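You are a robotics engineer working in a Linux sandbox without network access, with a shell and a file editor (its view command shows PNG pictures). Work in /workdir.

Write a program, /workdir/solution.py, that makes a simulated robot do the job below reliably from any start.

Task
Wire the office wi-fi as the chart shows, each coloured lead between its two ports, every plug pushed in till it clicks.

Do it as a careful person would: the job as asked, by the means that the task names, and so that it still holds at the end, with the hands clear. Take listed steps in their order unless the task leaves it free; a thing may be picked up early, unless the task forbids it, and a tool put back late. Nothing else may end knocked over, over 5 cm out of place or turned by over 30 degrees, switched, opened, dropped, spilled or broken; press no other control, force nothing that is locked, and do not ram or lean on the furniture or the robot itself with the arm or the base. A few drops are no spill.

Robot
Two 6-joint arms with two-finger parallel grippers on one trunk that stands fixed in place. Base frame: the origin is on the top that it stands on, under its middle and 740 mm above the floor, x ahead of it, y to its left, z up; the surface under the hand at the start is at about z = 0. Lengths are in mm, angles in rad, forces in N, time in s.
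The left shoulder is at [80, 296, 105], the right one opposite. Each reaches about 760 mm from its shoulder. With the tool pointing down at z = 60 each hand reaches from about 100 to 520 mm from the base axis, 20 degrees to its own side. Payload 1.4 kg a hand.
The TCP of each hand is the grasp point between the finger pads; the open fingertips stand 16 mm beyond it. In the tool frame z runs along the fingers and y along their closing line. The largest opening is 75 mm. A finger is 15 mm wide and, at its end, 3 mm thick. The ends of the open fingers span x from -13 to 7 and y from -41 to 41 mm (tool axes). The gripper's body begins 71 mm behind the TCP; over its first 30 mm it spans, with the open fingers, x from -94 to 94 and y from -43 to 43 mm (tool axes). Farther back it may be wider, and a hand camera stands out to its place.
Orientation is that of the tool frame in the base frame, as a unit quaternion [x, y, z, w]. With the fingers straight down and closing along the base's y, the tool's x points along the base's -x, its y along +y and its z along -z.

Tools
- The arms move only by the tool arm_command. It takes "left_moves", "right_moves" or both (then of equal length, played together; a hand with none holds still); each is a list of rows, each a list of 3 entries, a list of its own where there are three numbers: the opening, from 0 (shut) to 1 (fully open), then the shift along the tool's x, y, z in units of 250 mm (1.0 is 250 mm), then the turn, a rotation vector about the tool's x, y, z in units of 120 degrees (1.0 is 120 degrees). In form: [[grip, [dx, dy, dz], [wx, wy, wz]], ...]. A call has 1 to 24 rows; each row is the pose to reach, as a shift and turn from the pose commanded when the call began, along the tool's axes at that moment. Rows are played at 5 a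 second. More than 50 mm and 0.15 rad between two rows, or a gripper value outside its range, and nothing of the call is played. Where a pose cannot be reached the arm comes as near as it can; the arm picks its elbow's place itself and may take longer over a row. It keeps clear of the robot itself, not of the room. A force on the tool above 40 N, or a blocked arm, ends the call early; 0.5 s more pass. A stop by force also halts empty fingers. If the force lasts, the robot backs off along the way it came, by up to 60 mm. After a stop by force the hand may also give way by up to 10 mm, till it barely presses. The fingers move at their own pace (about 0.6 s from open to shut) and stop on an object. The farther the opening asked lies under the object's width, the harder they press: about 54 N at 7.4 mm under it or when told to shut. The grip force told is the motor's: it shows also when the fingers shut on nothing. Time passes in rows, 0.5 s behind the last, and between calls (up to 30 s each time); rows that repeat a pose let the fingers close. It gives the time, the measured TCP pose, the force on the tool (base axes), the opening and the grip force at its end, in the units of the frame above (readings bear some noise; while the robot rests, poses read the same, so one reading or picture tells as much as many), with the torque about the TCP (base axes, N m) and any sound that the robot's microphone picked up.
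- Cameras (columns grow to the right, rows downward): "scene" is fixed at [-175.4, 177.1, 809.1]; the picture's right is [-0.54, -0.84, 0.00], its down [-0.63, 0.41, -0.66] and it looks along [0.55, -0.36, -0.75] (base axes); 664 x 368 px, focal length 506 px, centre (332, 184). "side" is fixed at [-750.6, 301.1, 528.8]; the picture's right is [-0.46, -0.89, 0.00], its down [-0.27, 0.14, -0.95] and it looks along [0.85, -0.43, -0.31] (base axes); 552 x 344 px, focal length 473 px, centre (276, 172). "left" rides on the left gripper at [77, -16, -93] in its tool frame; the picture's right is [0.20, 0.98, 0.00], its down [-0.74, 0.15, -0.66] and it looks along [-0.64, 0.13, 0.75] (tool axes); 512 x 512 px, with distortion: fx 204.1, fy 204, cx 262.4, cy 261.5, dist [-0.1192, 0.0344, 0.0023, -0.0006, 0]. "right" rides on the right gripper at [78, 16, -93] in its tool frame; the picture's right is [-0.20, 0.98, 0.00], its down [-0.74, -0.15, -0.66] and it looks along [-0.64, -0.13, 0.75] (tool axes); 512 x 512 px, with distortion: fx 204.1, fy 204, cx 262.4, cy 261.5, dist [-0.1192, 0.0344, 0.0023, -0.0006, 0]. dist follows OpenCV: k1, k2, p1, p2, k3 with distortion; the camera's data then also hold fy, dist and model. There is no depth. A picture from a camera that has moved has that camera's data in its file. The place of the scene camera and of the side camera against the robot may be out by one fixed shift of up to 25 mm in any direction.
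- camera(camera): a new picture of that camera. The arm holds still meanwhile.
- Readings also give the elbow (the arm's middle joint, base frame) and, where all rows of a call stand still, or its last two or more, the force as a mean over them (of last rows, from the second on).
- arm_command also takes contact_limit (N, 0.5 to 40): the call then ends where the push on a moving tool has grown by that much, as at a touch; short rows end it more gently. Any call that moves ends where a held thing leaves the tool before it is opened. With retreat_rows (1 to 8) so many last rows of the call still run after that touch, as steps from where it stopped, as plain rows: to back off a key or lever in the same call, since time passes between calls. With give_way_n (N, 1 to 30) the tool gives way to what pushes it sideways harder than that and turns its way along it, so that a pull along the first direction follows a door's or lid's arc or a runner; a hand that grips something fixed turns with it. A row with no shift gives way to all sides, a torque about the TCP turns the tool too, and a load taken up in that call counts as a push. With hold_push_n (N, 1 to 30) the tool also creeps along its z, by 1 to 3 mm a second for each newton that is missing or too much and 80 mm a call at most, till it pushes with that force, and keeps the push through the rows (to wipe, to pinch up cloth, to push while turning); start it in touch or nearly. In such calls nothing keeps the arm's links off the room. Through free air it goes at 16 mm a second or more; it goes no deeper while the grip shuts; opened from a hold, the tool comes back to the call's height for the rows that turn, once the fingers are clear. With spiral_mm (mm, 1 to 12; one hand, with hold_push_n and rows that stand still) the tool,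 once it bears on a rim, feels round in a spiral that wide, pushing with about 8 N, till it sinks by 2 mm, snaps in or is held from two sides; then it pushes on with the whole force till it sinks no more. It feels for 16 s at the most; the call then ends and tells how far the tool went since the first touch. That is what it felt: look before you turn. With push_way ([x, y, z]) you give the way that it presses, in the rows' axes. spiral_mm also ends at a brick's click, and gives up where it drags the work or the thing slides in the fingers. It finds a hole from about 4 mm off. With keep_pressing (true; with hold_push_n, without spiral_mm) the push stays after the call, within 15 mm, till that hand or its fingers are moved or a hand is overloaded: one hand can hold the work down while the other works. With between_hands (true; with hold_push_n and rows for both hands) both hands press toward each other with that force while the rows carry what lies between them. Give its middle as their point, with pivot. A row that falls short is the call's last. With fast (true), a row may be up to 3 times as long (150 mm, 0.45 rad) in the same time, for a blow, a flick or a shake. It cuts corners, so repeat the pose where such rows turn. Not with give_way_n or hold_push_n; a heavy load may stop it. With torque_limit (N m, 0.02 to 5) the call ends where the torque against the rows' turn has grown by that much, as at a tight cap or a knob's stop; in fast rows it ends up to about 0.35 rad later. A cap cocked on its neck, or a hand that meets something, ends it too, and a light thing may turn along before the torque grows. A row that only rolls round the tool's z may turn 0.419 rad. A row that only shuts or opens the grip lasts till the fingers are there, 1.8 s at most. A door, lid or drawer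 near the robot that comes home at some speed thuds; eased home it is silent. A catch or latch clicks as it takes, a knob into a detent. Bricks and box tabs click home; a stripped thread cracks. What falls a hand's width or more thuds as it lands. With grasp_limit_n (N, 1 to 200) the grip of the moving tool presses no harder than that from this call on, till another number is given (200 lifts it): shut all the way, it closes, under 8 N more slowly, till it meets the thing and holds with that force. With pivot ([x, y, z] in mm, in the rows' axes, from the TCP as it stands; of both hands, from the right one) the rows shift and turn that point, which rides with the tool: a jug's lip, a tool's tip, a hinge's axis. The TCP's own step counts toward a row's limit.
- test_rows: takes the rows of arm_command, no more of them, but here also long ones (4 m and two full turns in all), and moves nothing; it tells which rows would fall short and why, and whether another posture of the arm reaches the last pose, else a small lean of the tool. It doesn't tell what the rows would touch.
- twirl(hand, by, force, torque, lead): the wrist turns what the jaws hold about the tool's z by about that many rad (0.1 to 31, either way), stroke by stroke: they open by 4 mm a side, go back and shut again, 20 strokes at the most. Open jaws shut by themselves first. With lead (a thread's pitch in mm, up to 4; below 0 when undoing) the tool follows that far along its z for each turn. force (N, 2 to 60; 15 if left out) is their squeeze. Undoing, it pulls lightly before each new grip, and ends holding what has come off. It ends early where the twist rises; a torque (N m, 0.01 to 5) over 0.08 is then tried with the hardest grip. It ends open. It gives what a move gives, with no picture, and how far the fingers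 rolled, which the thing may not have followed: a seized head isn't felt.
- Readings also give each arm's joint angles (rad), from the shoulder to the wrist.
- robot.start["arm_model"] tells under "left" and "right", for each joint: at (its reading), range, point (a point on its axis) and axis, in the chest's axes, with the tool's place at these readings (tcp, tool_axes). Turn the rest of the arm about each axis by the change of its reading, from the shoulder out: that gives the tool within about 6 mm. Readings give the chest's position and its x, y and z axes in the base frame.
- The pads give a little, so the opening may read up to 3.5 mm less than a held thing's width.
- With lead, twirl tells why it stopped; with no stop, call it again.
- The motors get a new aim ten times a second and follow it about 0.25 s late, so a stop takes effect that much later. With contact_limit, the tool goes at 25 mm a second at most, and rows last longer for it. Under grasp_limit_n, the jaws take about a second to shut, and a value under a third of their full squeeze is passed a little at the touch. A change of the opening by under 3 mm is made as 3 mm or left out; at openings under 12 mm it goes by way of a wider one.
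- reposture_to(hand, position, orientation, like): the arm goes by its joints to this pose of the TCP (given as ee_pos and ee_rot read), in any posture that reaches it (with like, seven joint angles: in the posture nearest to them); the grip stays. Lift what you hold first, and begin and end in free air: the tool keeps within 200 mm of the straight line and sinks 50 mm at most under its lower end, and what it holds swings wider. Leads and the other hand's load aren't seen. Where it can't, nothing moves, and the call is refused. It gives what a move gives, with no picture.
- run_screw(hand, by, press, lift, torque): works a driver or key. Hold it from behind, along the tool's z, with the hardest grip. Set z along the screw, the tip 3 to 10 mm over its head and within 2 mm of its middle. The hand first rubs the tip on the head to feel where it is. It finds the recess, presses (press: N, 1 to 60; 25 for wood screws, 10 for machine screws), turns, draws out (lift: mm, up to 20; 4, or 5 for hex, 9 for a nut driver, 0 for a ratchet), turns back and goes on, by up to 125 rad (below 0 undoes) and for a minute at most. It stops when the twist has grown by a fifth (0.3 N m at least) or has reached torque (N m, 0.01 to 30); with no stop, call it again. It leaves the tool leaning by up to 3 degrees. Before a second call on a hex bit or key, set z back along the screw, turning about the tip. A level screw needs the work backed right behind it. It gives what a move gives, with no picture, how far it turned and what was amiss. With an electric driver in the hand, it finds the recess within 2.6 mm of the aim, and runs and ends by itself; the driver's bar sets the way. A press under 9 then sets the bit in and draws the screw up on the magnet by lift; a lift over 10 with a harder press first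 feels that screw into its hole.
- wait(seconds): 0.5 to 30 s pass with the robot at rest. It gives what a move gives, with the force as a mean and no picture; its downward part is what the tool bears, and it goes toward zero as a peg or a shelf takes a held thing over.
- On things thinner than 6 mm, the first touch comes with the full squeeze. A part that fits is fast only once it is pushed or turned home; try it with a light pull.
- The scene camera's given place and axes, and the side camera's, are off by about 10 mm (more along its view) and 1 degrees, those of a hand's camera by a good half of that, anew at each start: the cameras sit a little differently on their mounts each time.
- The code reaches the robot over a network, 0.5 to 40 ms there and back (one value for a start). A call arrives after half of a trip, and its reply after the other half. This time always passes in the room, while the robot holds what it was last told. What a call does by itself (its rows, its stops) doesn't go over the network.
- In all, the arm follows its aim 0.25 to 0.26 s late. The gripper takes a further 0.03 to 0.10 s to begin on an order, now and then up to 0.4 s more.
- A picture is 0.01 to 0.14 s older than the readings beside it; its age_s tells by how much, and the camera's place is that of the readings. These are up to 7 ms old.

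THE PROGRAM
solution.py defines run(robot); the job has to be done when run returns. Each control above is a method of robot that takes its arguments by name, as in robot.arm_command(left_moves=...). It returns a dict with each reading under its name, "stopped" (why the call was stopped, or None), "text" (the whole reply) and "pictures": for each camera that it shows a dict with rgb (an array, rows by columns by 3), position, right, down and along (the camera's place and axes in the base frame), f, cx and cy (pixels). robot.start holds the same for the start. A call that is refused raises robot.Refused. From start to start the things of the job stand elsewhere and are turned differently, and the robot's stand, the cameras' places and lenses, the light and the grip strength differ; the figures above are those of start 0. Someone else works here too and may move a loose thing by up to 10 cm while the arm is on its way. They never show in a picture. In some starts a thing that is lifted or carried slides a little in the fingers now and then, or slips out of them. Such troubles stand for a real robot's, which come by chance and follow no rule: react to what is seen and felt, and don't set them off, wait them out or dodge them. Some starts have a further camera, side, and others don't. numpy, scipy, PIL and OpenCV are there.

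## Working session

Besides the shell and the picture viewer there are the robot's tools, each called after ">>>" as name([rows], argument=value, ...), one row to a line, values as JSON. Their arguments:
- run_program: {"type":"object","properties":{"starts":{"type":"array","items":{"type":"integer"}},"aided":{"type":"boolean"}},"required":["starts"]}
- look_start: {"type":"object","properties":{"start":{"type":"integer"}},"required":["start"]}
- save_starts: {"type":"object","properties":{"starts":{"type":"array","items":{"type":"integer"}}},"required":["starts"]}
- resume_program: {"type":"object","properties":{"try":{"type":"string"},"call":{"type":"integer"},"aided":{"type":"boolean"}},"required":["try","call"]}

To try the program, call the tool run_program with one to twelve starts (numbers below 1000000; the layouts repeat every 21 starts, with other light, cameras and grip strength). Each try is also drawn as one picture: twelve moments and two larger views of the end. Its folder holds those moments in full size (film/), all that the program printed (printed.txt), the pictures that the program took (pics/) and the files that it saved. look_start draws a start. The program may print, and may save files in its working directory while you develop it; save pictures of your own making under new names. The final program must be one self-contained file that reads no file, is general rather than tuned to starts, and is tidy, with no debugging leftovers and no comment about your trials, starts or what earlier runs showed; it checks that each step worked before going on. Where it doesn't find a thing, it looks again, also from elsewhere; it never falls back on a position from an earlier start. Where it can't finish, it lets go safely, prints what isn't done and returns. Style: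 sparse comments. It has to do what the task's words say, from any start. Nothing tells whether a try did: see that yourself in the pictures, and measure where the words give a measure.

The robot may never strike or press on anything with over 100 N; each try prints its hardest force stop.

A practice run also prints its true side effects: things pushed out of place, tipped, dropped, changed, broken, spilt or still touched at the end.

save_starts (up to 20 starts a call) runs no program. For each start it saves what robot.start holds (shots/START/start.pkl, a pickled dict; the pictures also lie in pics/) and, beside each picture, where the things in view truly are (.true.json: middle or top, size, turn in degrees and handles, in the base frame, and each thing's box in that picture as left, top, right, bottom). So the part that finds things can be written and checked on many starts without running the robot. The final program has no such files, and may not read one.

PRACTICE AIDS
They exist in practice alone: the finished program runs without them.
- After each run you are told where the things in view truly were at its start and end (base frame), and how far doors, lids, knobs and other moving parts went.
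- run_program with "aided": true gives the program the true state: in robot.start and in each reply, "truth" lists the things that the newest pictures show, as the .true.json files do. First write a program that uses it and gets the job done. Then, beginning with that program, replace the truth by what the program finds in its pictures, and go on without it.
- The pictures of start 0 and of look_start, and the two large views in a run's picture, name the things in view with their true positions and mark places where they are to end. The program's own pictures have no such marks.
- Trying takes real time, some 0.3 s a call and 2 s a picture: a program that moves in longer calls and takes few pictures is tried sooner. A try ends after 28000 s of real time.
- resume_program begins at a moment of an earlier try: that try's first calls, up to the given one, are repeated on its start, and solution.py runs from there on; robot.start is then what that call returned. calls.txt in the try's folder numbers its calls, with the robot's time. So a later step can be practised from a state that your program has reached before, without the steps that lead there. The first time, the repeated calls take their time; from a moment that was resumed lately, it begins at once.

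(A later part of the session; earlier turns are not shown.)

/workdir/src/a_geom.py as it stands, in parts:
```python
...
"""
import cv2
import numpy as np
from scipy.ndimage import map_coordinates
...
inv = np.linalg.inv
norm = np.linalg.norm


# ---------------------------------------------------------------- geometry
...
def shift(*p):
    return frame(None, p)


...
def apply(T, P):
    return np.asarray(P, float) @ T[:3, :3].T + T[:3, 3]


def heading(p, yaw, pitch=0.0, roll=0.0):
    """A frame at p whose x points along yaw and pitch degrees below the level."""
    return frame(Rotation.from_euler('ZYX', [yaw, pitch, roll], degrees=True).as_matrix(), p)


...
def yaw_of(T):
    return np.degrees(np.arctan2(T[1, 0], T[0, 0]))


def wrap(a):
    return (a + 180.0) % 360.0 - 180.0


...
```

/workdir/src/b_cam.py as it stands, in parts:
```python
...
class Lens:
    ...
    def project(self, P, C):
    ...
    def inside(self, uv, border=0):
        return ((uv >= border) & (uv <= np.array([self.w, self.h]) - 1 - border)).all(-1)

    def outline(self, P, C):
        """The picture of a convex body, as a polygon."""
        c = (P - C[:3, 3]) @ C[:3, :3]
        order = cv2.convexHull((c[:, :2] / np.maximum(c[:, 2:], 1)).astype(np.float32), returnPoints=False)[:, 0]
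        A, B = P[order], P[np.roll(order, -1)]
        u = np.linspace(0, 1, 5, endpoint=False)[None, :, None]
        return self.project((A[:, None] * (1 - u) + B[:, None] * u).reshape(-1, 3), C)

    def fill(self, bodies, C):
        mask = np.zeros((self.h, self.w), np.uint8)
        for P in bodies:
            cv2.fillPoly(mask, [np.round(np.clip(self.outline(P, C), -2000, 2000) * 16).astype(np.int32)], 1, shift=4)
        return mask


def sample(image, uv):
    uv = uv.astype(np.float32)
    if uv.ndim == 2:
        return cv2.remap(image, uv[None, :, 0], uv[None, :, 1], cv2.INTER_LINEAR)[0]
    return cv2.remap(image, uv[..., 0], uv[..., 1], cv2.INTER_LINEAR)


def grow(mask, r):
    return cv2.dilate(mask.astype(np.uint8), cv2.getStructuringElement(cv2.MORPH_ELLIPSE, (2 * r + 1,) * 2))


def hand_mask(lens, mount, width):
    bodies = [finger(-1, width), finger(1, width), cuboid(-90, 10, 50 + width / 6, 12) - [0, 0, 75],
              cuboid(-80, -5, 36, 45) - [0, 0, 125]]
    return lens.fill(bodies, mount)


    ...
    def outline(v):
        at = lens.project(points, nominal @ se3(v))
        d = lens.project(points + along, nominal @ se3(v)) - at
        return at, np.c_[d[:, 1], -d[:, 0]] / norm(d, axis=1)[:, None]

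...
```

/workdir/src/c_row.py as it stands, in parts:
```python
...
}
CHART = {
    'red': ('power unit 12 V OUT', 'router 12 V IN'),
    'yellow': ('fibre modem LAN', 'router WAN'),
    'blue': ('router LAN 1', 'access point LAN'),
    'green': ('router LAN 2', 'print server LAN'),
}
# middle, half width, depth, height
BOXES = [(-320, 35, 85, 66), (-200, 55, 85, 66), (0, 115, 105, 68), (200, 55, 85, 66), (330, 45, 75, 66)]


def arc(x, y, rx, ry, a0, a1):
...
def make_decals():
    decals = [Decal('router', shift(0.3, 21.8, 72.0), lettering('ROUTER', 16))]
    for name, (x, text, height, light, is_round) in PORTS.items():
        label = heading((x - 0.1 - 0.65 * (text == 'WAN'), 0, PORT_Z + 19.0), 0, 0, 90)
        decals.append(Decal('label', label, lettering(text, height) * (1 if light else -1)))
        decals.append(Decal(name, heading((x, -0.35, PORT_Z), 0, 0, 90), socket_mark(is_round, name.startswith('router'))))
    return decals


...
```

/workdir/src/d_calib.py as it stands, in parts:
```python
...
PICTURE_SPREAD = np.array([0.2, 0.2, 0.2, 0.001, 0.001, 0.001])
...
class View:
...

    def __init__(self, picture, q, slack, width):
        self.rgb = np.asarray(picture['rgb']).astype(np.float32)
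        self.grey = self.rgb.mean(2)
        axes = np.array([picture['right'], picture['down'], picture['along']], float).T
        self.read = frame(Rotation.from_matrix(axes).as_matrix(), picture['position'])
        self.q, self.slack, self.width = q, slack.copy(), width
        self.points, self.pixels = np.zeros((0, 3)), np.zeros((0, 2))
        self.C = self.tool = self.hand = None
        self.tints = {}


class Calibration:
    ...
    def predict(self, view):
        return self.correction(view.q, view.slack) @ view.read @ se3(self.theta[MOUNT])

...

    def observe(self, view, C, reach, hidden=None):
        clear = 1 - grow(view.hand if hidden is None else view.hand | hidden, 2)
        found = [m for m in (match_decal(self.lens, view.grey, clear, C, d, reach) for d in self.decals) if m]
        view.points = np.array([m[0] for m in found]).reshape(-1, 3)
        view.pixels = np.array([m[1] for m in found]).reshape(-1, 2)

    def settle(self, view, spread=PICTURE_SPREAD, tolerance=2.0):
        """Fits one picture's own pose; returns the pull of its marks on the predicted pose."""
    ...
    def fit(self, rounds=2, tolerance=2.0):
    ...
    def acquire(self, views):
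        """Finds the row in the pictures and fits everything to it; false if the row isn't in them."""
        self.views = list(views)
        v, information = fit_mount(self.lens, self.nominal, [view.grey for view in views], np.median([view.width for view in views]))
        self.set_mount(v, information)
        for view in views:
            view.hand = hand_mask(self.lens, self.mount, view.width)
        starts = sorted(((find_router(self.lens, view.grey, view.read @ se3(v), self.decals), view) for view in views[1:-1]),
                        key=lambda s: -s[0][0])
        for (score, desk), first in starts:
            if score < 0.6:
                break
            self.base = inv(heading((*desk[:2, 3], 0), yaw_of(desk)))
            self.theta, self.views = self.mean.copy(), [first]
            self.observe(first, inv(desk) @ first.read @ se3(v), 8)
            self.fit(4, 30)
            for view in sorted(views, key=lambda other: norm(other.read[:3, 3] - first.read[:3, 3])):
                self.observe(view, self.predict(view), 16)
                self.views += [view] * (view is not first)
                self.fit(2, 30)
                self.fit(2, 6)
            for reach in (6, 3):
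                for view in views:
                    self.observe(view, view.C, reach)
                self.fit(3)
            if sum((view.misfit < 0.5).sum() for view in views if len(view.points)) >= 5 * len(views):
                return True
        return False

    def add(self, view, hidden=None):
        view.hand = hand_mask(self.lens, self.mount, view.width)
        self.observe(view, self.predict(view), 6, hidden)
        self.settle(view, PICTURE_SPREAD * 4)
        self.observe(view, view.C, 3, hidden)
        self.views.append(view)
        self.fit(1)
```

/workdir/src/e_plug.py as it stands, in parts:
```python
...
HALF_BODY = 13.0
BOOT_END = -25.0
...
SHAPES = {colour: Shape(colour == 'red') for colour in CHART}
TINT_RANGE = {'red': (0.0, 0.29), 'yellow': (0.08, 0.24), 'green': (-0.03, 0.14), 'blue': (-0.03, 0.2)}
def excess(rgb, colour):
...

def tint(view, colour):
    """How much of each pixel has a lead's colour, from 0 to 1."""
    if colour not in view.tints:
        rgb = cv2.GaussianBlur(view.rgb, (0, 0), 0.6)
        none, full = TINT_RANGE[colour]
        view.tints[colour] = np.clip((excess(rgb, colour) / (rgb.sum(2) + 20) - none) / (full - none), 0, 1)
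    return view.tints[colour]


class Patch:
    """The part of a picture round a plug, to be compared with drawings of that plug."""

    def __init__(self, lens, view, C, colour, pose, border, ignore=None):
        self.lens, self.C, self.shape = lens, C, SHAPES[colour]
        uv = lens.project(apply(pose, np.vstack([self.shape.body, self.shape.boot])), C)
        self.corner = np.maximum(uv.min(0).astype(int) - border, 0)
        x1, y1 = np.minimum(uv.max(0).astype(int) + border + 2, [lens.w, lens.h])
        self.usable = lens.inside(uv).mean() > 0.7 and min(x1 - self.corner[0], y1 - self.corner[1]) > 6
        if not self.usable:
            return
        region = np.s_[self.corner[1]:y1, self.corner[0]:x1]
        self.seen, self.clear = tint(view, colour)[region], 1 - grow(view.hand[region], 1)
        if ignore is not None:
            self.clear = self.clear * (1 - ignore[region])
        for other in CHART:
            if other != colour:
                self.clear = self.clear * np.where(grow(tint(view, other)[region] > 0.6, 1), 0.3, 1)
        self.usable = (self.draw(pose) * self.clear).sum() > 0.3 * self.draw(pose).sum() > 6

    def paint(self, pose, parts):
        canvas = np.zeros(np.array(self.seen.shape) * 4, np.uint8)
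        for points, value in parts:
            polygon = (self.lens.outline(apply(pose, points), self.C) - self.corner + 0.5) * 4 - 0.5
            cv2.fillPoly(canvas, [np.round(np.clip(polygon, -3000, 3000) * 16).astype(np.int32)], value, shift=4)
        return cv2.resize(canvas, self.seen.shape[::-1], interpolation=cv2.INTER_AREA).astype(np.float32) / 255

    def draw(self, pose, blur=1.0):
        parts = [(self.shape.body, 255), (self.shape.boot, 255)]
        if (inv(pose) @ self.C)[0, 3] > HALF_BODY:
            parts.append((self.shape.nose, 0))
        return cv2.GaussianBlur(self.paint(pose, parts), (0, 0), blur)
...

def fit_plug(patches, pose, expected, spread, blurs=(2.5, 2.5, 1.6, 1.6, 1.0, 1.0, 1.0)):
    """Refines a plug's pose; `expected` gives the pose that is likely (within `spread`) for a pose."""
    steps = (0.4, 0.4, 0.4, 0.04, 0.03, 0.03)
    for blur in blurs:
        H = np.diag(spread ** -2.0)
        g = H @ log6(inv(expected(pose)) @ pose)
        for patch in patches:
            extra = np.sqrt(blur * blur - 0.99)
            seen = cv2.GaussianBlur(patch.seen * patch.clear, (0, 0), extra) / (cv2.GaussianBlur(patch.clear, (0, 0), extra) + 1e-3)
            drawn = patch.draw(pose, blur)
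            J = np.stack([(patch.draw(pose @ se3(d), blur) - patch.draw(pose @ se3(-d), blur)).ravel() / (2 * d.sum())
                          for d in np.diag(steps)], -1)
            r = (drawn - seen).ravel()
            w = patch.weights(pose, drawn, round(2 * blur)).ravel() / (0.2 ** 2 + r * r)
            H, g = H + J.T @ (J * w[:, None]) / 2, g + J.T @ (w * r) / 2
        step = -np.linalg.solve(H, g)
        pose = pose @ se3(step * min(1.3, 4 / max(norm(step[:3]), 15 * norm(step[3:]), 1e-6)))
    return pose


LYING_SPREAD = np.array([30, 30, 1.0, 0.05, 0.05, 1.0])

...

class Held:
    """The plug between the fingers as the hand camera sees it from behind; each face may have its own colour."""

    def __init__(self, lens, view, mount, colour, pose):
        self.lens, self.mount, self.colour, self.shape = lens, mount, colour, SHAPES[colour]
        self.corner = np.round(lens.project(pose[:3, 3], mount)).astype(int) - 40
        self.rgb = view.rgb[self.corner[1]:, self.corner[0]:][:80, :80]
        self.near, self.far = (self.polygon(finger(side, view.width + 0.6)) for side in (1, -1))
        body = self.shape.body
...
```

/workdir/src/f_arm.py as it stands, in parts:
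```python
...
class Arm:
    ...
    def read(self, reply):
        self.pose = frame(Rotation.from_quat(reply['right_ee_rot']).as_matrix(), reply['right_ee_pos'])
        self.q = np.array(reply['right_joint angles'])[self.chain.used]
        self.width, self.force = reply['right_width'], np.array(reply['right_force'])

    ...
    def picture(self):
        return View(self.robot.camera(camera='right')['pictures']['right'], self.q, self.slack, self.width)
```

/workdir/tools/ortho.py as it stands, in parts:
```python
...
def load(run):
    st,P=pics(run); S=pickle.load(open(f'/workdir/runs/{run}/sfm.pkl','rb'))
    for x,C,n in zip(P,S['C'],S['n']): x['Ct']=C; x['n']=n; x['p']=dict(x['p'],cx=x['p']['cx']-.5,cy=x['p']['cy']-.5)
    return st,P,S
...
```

View /workdir/view/m_scene.png

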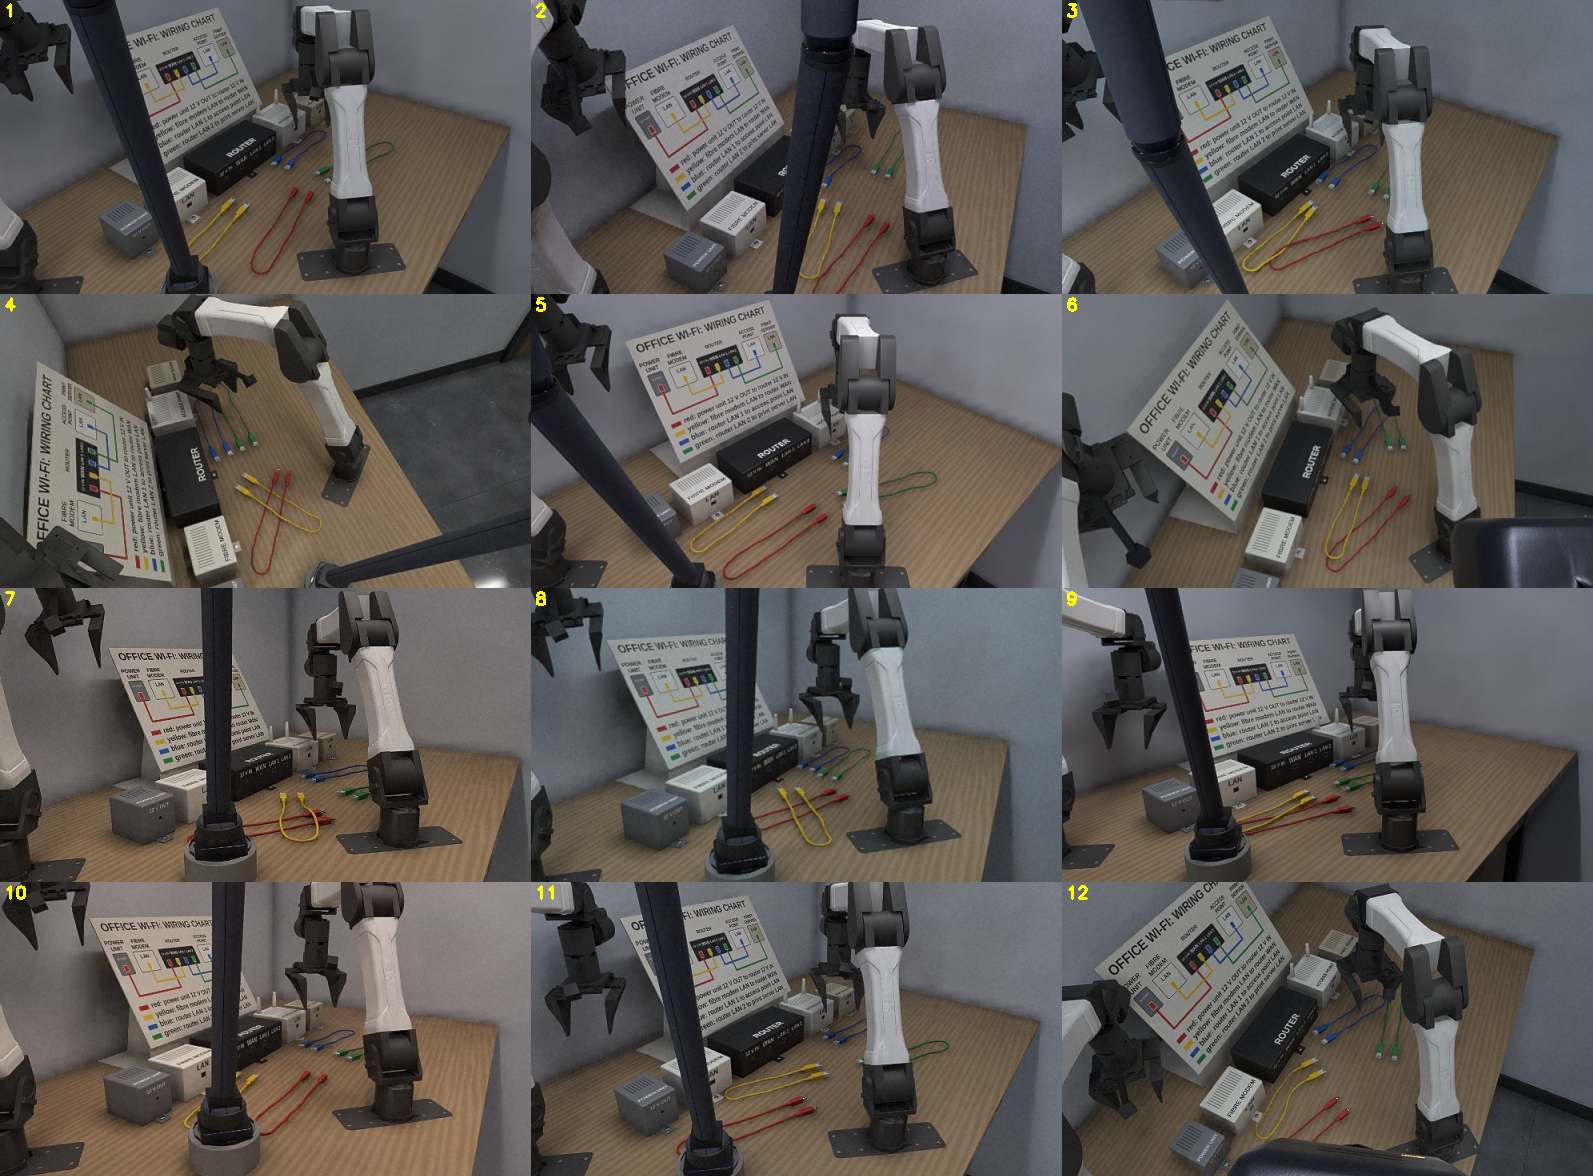

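```bash
cd /workdir; cp -r src old/src_ctx2; python - <<'E'
import re
p='src/c_row.py'; s=open(p).read()
s=s.replace("""# middle, half width, depth, height
BOXES = [(-320, 35, 85, 66), (-200, 55, 85, 66), (0, 115, 105, 68), (200, 55, 85, 66), (330, 45, 75, 66)]
""","""# middle, half width, depth
BOXES = [(-320, 35, 85), (-200, 55, 85), (0, 115, 105), (200, 55, 85), (330, 45, 75)]
BOX_HEIGHT = 72.0
""").replace("shift(0.3, 21.8, 72.0)","shift(0.3, 21.8, BOX_HEIGHT)")
s=s.replace("""CHART = {
    'red': ('power unit 12 V OUT', 'router 12 V IN'),
    'yellow': ('fibre modem LAN', 'router WAN'),
    'blue': ('router LAN 1', 'access point LAN'),
    'green': ('router LAN 2', 'print server LAN'),
}""","""CHART = {
    'yellow': ('fibre modem LAN', 'router WAN'),
    'red': ('power unit 12 V OUT', 'router 12 V IN'),
    'blue': ('access point LAN', 'router LAN 1'),
    'green': ('print server LAN', 'router LAN 2'),
}""")
open(p,'w').write(s)
p='src/d_calib.py'; s=open(p).read()
s=s.replace("""    def __init__(self, picture, q, slack, width):
        self.rgb = np.asarray""","""    def __init__(self, lens, picture, q, slack, width):
        self.lens, self.rgb = lens, np.asarray""").replace("""(picture['rgb']).astype(np.float32)
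        self.grey""","""(picture['rgb']).astype(np.float32)
        self.grey""")
s=s.replace("""        self.C = self.tool = self.hand = None
        self.tints = {}
""","""        self.C = self.tool = self.hand = self.hidden = None
        self.maps = {}

    def values(self, image, points, covered=None):
        \"\"\"The image at these points of the desk frame; nan where they can't be seen.\"\"\"
        uv = self.lens.project(points, self.C)
        blind = self.hidden if covered is None else self.hidden | covered
        return np.where(self.lens.inside(uv, 2) & (sample(blind, uv) == 0), sample(image, uv), np.nan)

    def forget(self):
        self.rgb = self.grey = self.hand = self.hidden = self.maps = None
""")
s=s.replace("""    def observe(self, view, C, reach, hidden=None):
        clear = 1 - grow(view.hand if hidden is None else view.hand | hidden, 2)
""","""    def observe(self, view, C, reach):
        clear = 1 - grow(view.hidden, 2)
""")
s=s.replace("            view.hand = hand_mask(self.lens, self.mount, view.width)\n        starts","            view.hand = view.hidden = hand_mask(self.lens, self.mount, view.width)\n        starts")
s=s[:s.index("    def add(self, view")]+'''    def add(self, view, bodies):
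        """Takes in a new picture; the bodies are known things that hide parts of it."""
        view.hand = hand_mask(self.lens, self.mount, view.width)
        view.hidden = view.hand | grow(self.lens.fill(bodies, self.predict(view)), 1)
        self.observe(view, self.predict(view), 6)
        self.settle(view, PICTURE_SPREAD * 4)
        self.observe(view, view.C, 3)
        self.views = self.views[:5] + self.views[5:][-30:] + [view]
        self.fit(1)
'''
open(p,'w').write(s)
p='src/e_plug.py'; s=open(p).read()
open('old/held.py','w').write(s[s.index('class Held'):])
s=s[:s.index('def tint(')]+'''def tint(view, colour):
    """How much of each pixel has a lead's colour, from 0 to 1."""
    if colour not in view.maps:
        rgb = cv2.GaussianBlur(view.rgb, (0, 0), 0.6)
        none, full = TINT_RANGE[colour]
        view.maps[colour] = np.clip((excess(rgb, colour) / (rgb.sum(2) + 20) - none) / (full - none), 0, 1)
    return view.maps[colour]


def foreign(view):
    """How unlike the desk's top each pixel is in hue, from 0 to 1."""
    if 'foreign' not in view.maps:
        rgb = cv2.GaussianBlur(view.rgb, (0, 0), 0.8)
        x, y = np.meshgrid(np.arange(-300, 380, 6), np.arange(-280, -10, 6))
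        top = np.array([np.nanmedian(view.values(rgb[..., k], np.dstack([x, y, 0 * x]))) for k in range(3)])
        top = np.nan_to_num(top, nan=1.0)
        total = rgb.sum(2, keepdims=True)
        distance = norm(rgb - total * top / top.sum(), axis=2) / (total[..., 0] + 30)
        view.maps['foreign'] = np.clip((distance - 0.035) / 0.035, 0, 1).astype(np.float32)
    return view.maps['foreign']


def clutter(views, points, bodies=()):
    """How surely something lies at these points of the desk, other than the given bodies; nan where unseen."""
    seen = [view.values(foreign(view), points, grow(view.lens.fill(bodies, view.C), 3)) for view in views]
    return np.fmin.reduce(seen)


class Patch:
    """The part of a picture round a plug, to be compared with drawings of that plug."""

    def __init__(self, view, colour, pose, border=10):
        self.view, self.colour, self.shape = view, colour, SHAPES[colour]
        lens = view.lens
        uv = lens.project(apply(pose, np.vstack([self.shape.body, self.shape.boot])), view.C)
        self.corner = np.maximum(uv.min(0).astype(int) - border, 0)
        x1, y1 = np.minimum(uv.max(0).astype(int) + border + 2, [lens.w, lens.h])
        self.usable = lens.inside(uv).mean() > 0.7 and min(x1 - self.corner[0], y1 - self.corner[1]) > 6
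        if not self.usable:
            return
        region = np.s_[self.corner[1]:y1, self.corner[0]:x1]
        self.seen, self.clear = tint(view, colour)[region], 1.0 - grow(view.hidden[region], 1)
        for other in CHART:
            if other != colour:
                self.clear = self.clear * np.where(grow(tint(view, other)[region] > 0.6, 1), 0.15, 1)
        drawn = self.draw(pose)
        self.usable = (drawn * self.clear).sum() > 0.3 * drawn.sum() > 6

    def paint(self, pose, parts):
        canvas = np.zeros(np.array(self.seen.shape) * 4, np.uint8)
        for points, value in parts:
            polygon = (self.view.lens.outline(apply(pose, points), self.view.C) - self.corner + 0.5) * 4 - 0.5
            cv2.fillPoly(canvas, [np.round(np.clip(polygon, -3000, 3000) * 16).astype(np.int32)], value, shift=4)
        return cv2.resize(canvas, self.seen.shape[::-1], interpolation=cv2.INTER_AREA).astype(np.float32) / 255

    def draw(self, pose, blur=1.0):
        parts = [(self.shape.body, 255), (self.shape.boot, 255)]
        if (inv(pose) @ self.view.C)[0, 3] > HALF_BODY:
            parts.append((self.shape.nose, 0))
        return cv2.GaussianBlur(self.paint(pose, parts), (0, 0), blur)

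    def weights(self, pose, drawn, band):
        return grow(drawn > 0.5, band) * self.clear * ((self.paint(pose, [(self.shape.cord, 255)]) < 0.5) | (drawn > 0.9))

    def mismatch(self, pose):
        """The share of the plug's area that is wrong, in it or close round it."""
        drawn = self.draw(pose)
        w = self.weights(pose, drawn, max(2, round(np.sqrt(drawn.sum()) / 8)))
        error = np.maximum(np.abs(self.seen - drawn) - 0.2, 0) / 0.8
        return (w * error * np.where(self.seen > drawn, 0.7, 1)).sum() / max((w * drawn).sum(), 1)

    def doubt(self, pose):
        """The mismatch, and more where no cord leaves the boot or no bare nose stands before the body."""
        view, own = self.view, tint(self.view, self.colour)
        body = view.lens.fill([apply(pose, self.shape.body)], view.C)
        back, across = np.meshgrid(np.arange(2, 18, 2.0), np.linspace(-1, 1, 11))
        tail = apply(pose, np.dstack([BOOT_END - back, across * (1.5 + 0.45 * back), -0.15 * back]))
        cord = np.minimum(1.5 * np.fmax.reduce(view.values(own, tail, body)), 1)
        tip = apply(pose, [(self.shape.tip - x, y, 1.5) for x in (2, 4, 6) for y in (-1.5, 0, 1.5)])
        nose = view.values(foreign(view), tip, body) * (1 - view.values(own, tip, body))
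        return self.mismatch(pose) + 0.1 * (1 - np.nan_to_num(cord, nan=0.5).mean()) + 0.06 * (1 - np.nan_to_num(nose, nan=0.5).mean())


'''+s[s.index('def fit_plug('):s.index('LYING_SPREAD =')]+'''LYING_SPREAD = np.array([30, 30, 1.2, 0.03, 0.06, 1.0])
LYING_Z = 6.1


def lying(pose):
    """The nearest pose flat on the desk."""
    return heading((*pose[:2, 3], LYING_Z), yaw_of(pose))


def find_plugs(view, colour):
    """The loose plugs of a colour that a picture shows on the desk: (doubt, pose), best first."""
    reach = min(2.6 * view.C[2, 3] + 60, 330)
    x, y = np.meshgrid(view.C[0, 3] + np.arange(-reach, reach, 1.25), np.arange(min(view.C[1, 3] - reach, -50), 0, 1.25))
    flat = sample(np.clip(2 * tint(view, colour) - 0.5, 0, 1) * (1 - view.hidden), view.lens.project(np.dstack([x, y, 7 + 0 * x]), view.C))
    disc = cv2.getStructuringElement(cv2.MORPH_ELLIPSE, (11, 11)).astype(np.float32)
    solid = cv2.filter2D(flat, -1, disc / disc.sum())
    solid = (solid > 0.72) * (solid + 0.5 * cv2.GaussianBlur(flat, (0, 0), 7)) * (np.hypot(x - view.C[0, 3], y - view.C[1, 3]) < reach)
    found = []
    for _ in range(5):
        k = np.unravel_index(solid.argmax(), solid.shape)
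        if solid[k] <= 0:
            break
        solid[np.hypot(x - x[k], y - y[k]) < 9] = 0
        starts = [heading((x[k], y[k], LYING_Z), yaw) @ shift(along, 0, 0) for yaw in range(0, 360, 20) for along in (-4, 4)]
        wide = Patch(view, colour, starts[0], round(32 * view.lens.f[0] / norm(starts[0][:3, 3] - view.C[:3, 3])))
        if not wide.usable:
            continue
        starts.sort(key=wide.mismatch)
        fits = []
        for pose in (starts[0], next(s for s in starts if abs(wrap(yaw_of(s) - yaw_of(starts[0]))) > 130)):
            patch = Patch(view, colour, pose, 14)
            if patch.usable:
                pose = fit_plug([patch], pose, lying, LYING_SPREAD * [1, 1, 0.3, 0.3, 0.3, 1], (3.5, 2.5, 2.5, 1.6, 1.6))
                pose = fit_plug([patch], pose, lying, LYING_SPREAD, (1.0, 1.0, 1.0))
                fits.append((patch.doubt(pose), pose))
        doubt, pose = min(fits, key=first, default=(1, None))
        if doubt < 0.24 and all(norm(pose[:2, 3] - other[:2, 3]) > 10 for _, other in found):
            found.append((doubt, pose))
            local = apply(inv(pose), np.dstack([x, y, 6 + 0 * x]))
            solid[(np.abs(local[..., 0] + 4) < 24) & (np.abs(local[..., 1]) < 9)] = 0
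    return sorted(found, key=first)[:2]


def refit(views, colour, pose):
    """A lying plug's pose from several pictures, and its doubt in the last of them."""
    patches = [Patch(view, colour, pose, 12) for view in views]
    if not patches[-1].usable:
        return pose, 1.0
    pose = fit_plug([patch for patch in patches if patch.usable], pose, lying, LYING_SPREAD)
    return pose, patches[-1].doubt(pose)
'''
open(p,'w').write(s)
p='src/a_geom.py'; s=open(p).read()
s=s.replace("""norm = np.linalg.norm
""","""norm = np.linalg.norm
first = itemgetter(0)
""").replace("import cv2\n","from operator import itemgetter\n\nimport cv2\n")
open(p,'w').write(s)
p='src/d_calib.py'; s=open(p).read()
s=s.replace("for (score, desk), first in starts:","for (score, desk), best in starts:").replace("[first]","[best]").replace("self.observe(first, inv(desk) @ first.read","self.observe(best, inv(desk) @ best.read").replace("- first.read[:3, 3]","- best.read[:3, 3]").replace("is not first","is not best")
open(p,'w').write(s)
E
grep -n "first" src/[a-e]_*.py; python - <<'E'
import pickle,numpy as np
st=pickle.load(open('/workdir/shots/0/start.pkl','rb')); m=st['arm_model']['right']
print(np.round(np.degrees(m['range'])).tolist()); print(np.round(m['point']).tolist()); print(np.round(m['axis'],2).tolist())
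E
```

```text
src/a_geom.py:15:first = itemgetter(0)
src/e_plug.py:151:    """The loose plugs of a colour that a picture shows on the desk: (doubt, pose), best first."""
src/e_plug.py:176:        doubt, pose = min(fits, key=first, default=(1, None))
src/e_plug.py:181:    return sorted(found, key=first)[:2]
[[-148.0, 173.0], [-88.0, 118.0], [0.0, 0.0], [2.0, 175.0], [-88.0, 88.0], [2.0, 178.0], [-118.0, 118.0]]
[[60.0, -300.0, -41.0], [80.0, -300.0, 0.0], [80.0, -300.0, 0.0], [198.0, -299.0, 236.0], [450.0, -297.0, 252.0], [487.0, -297.0, 177.0], [446.0, -297.0, 143.0]]
[[0.0, 0.0, 1.0], [-0.01, 1.0, 0.0], [0.0, 0.0, 0.0], [-0.01, 1.0, 0.0], [-0.01, 1.0, 0.0], [-1.0, -0.01, 0.03], [-0.03, 0.0, -1.0]]
```

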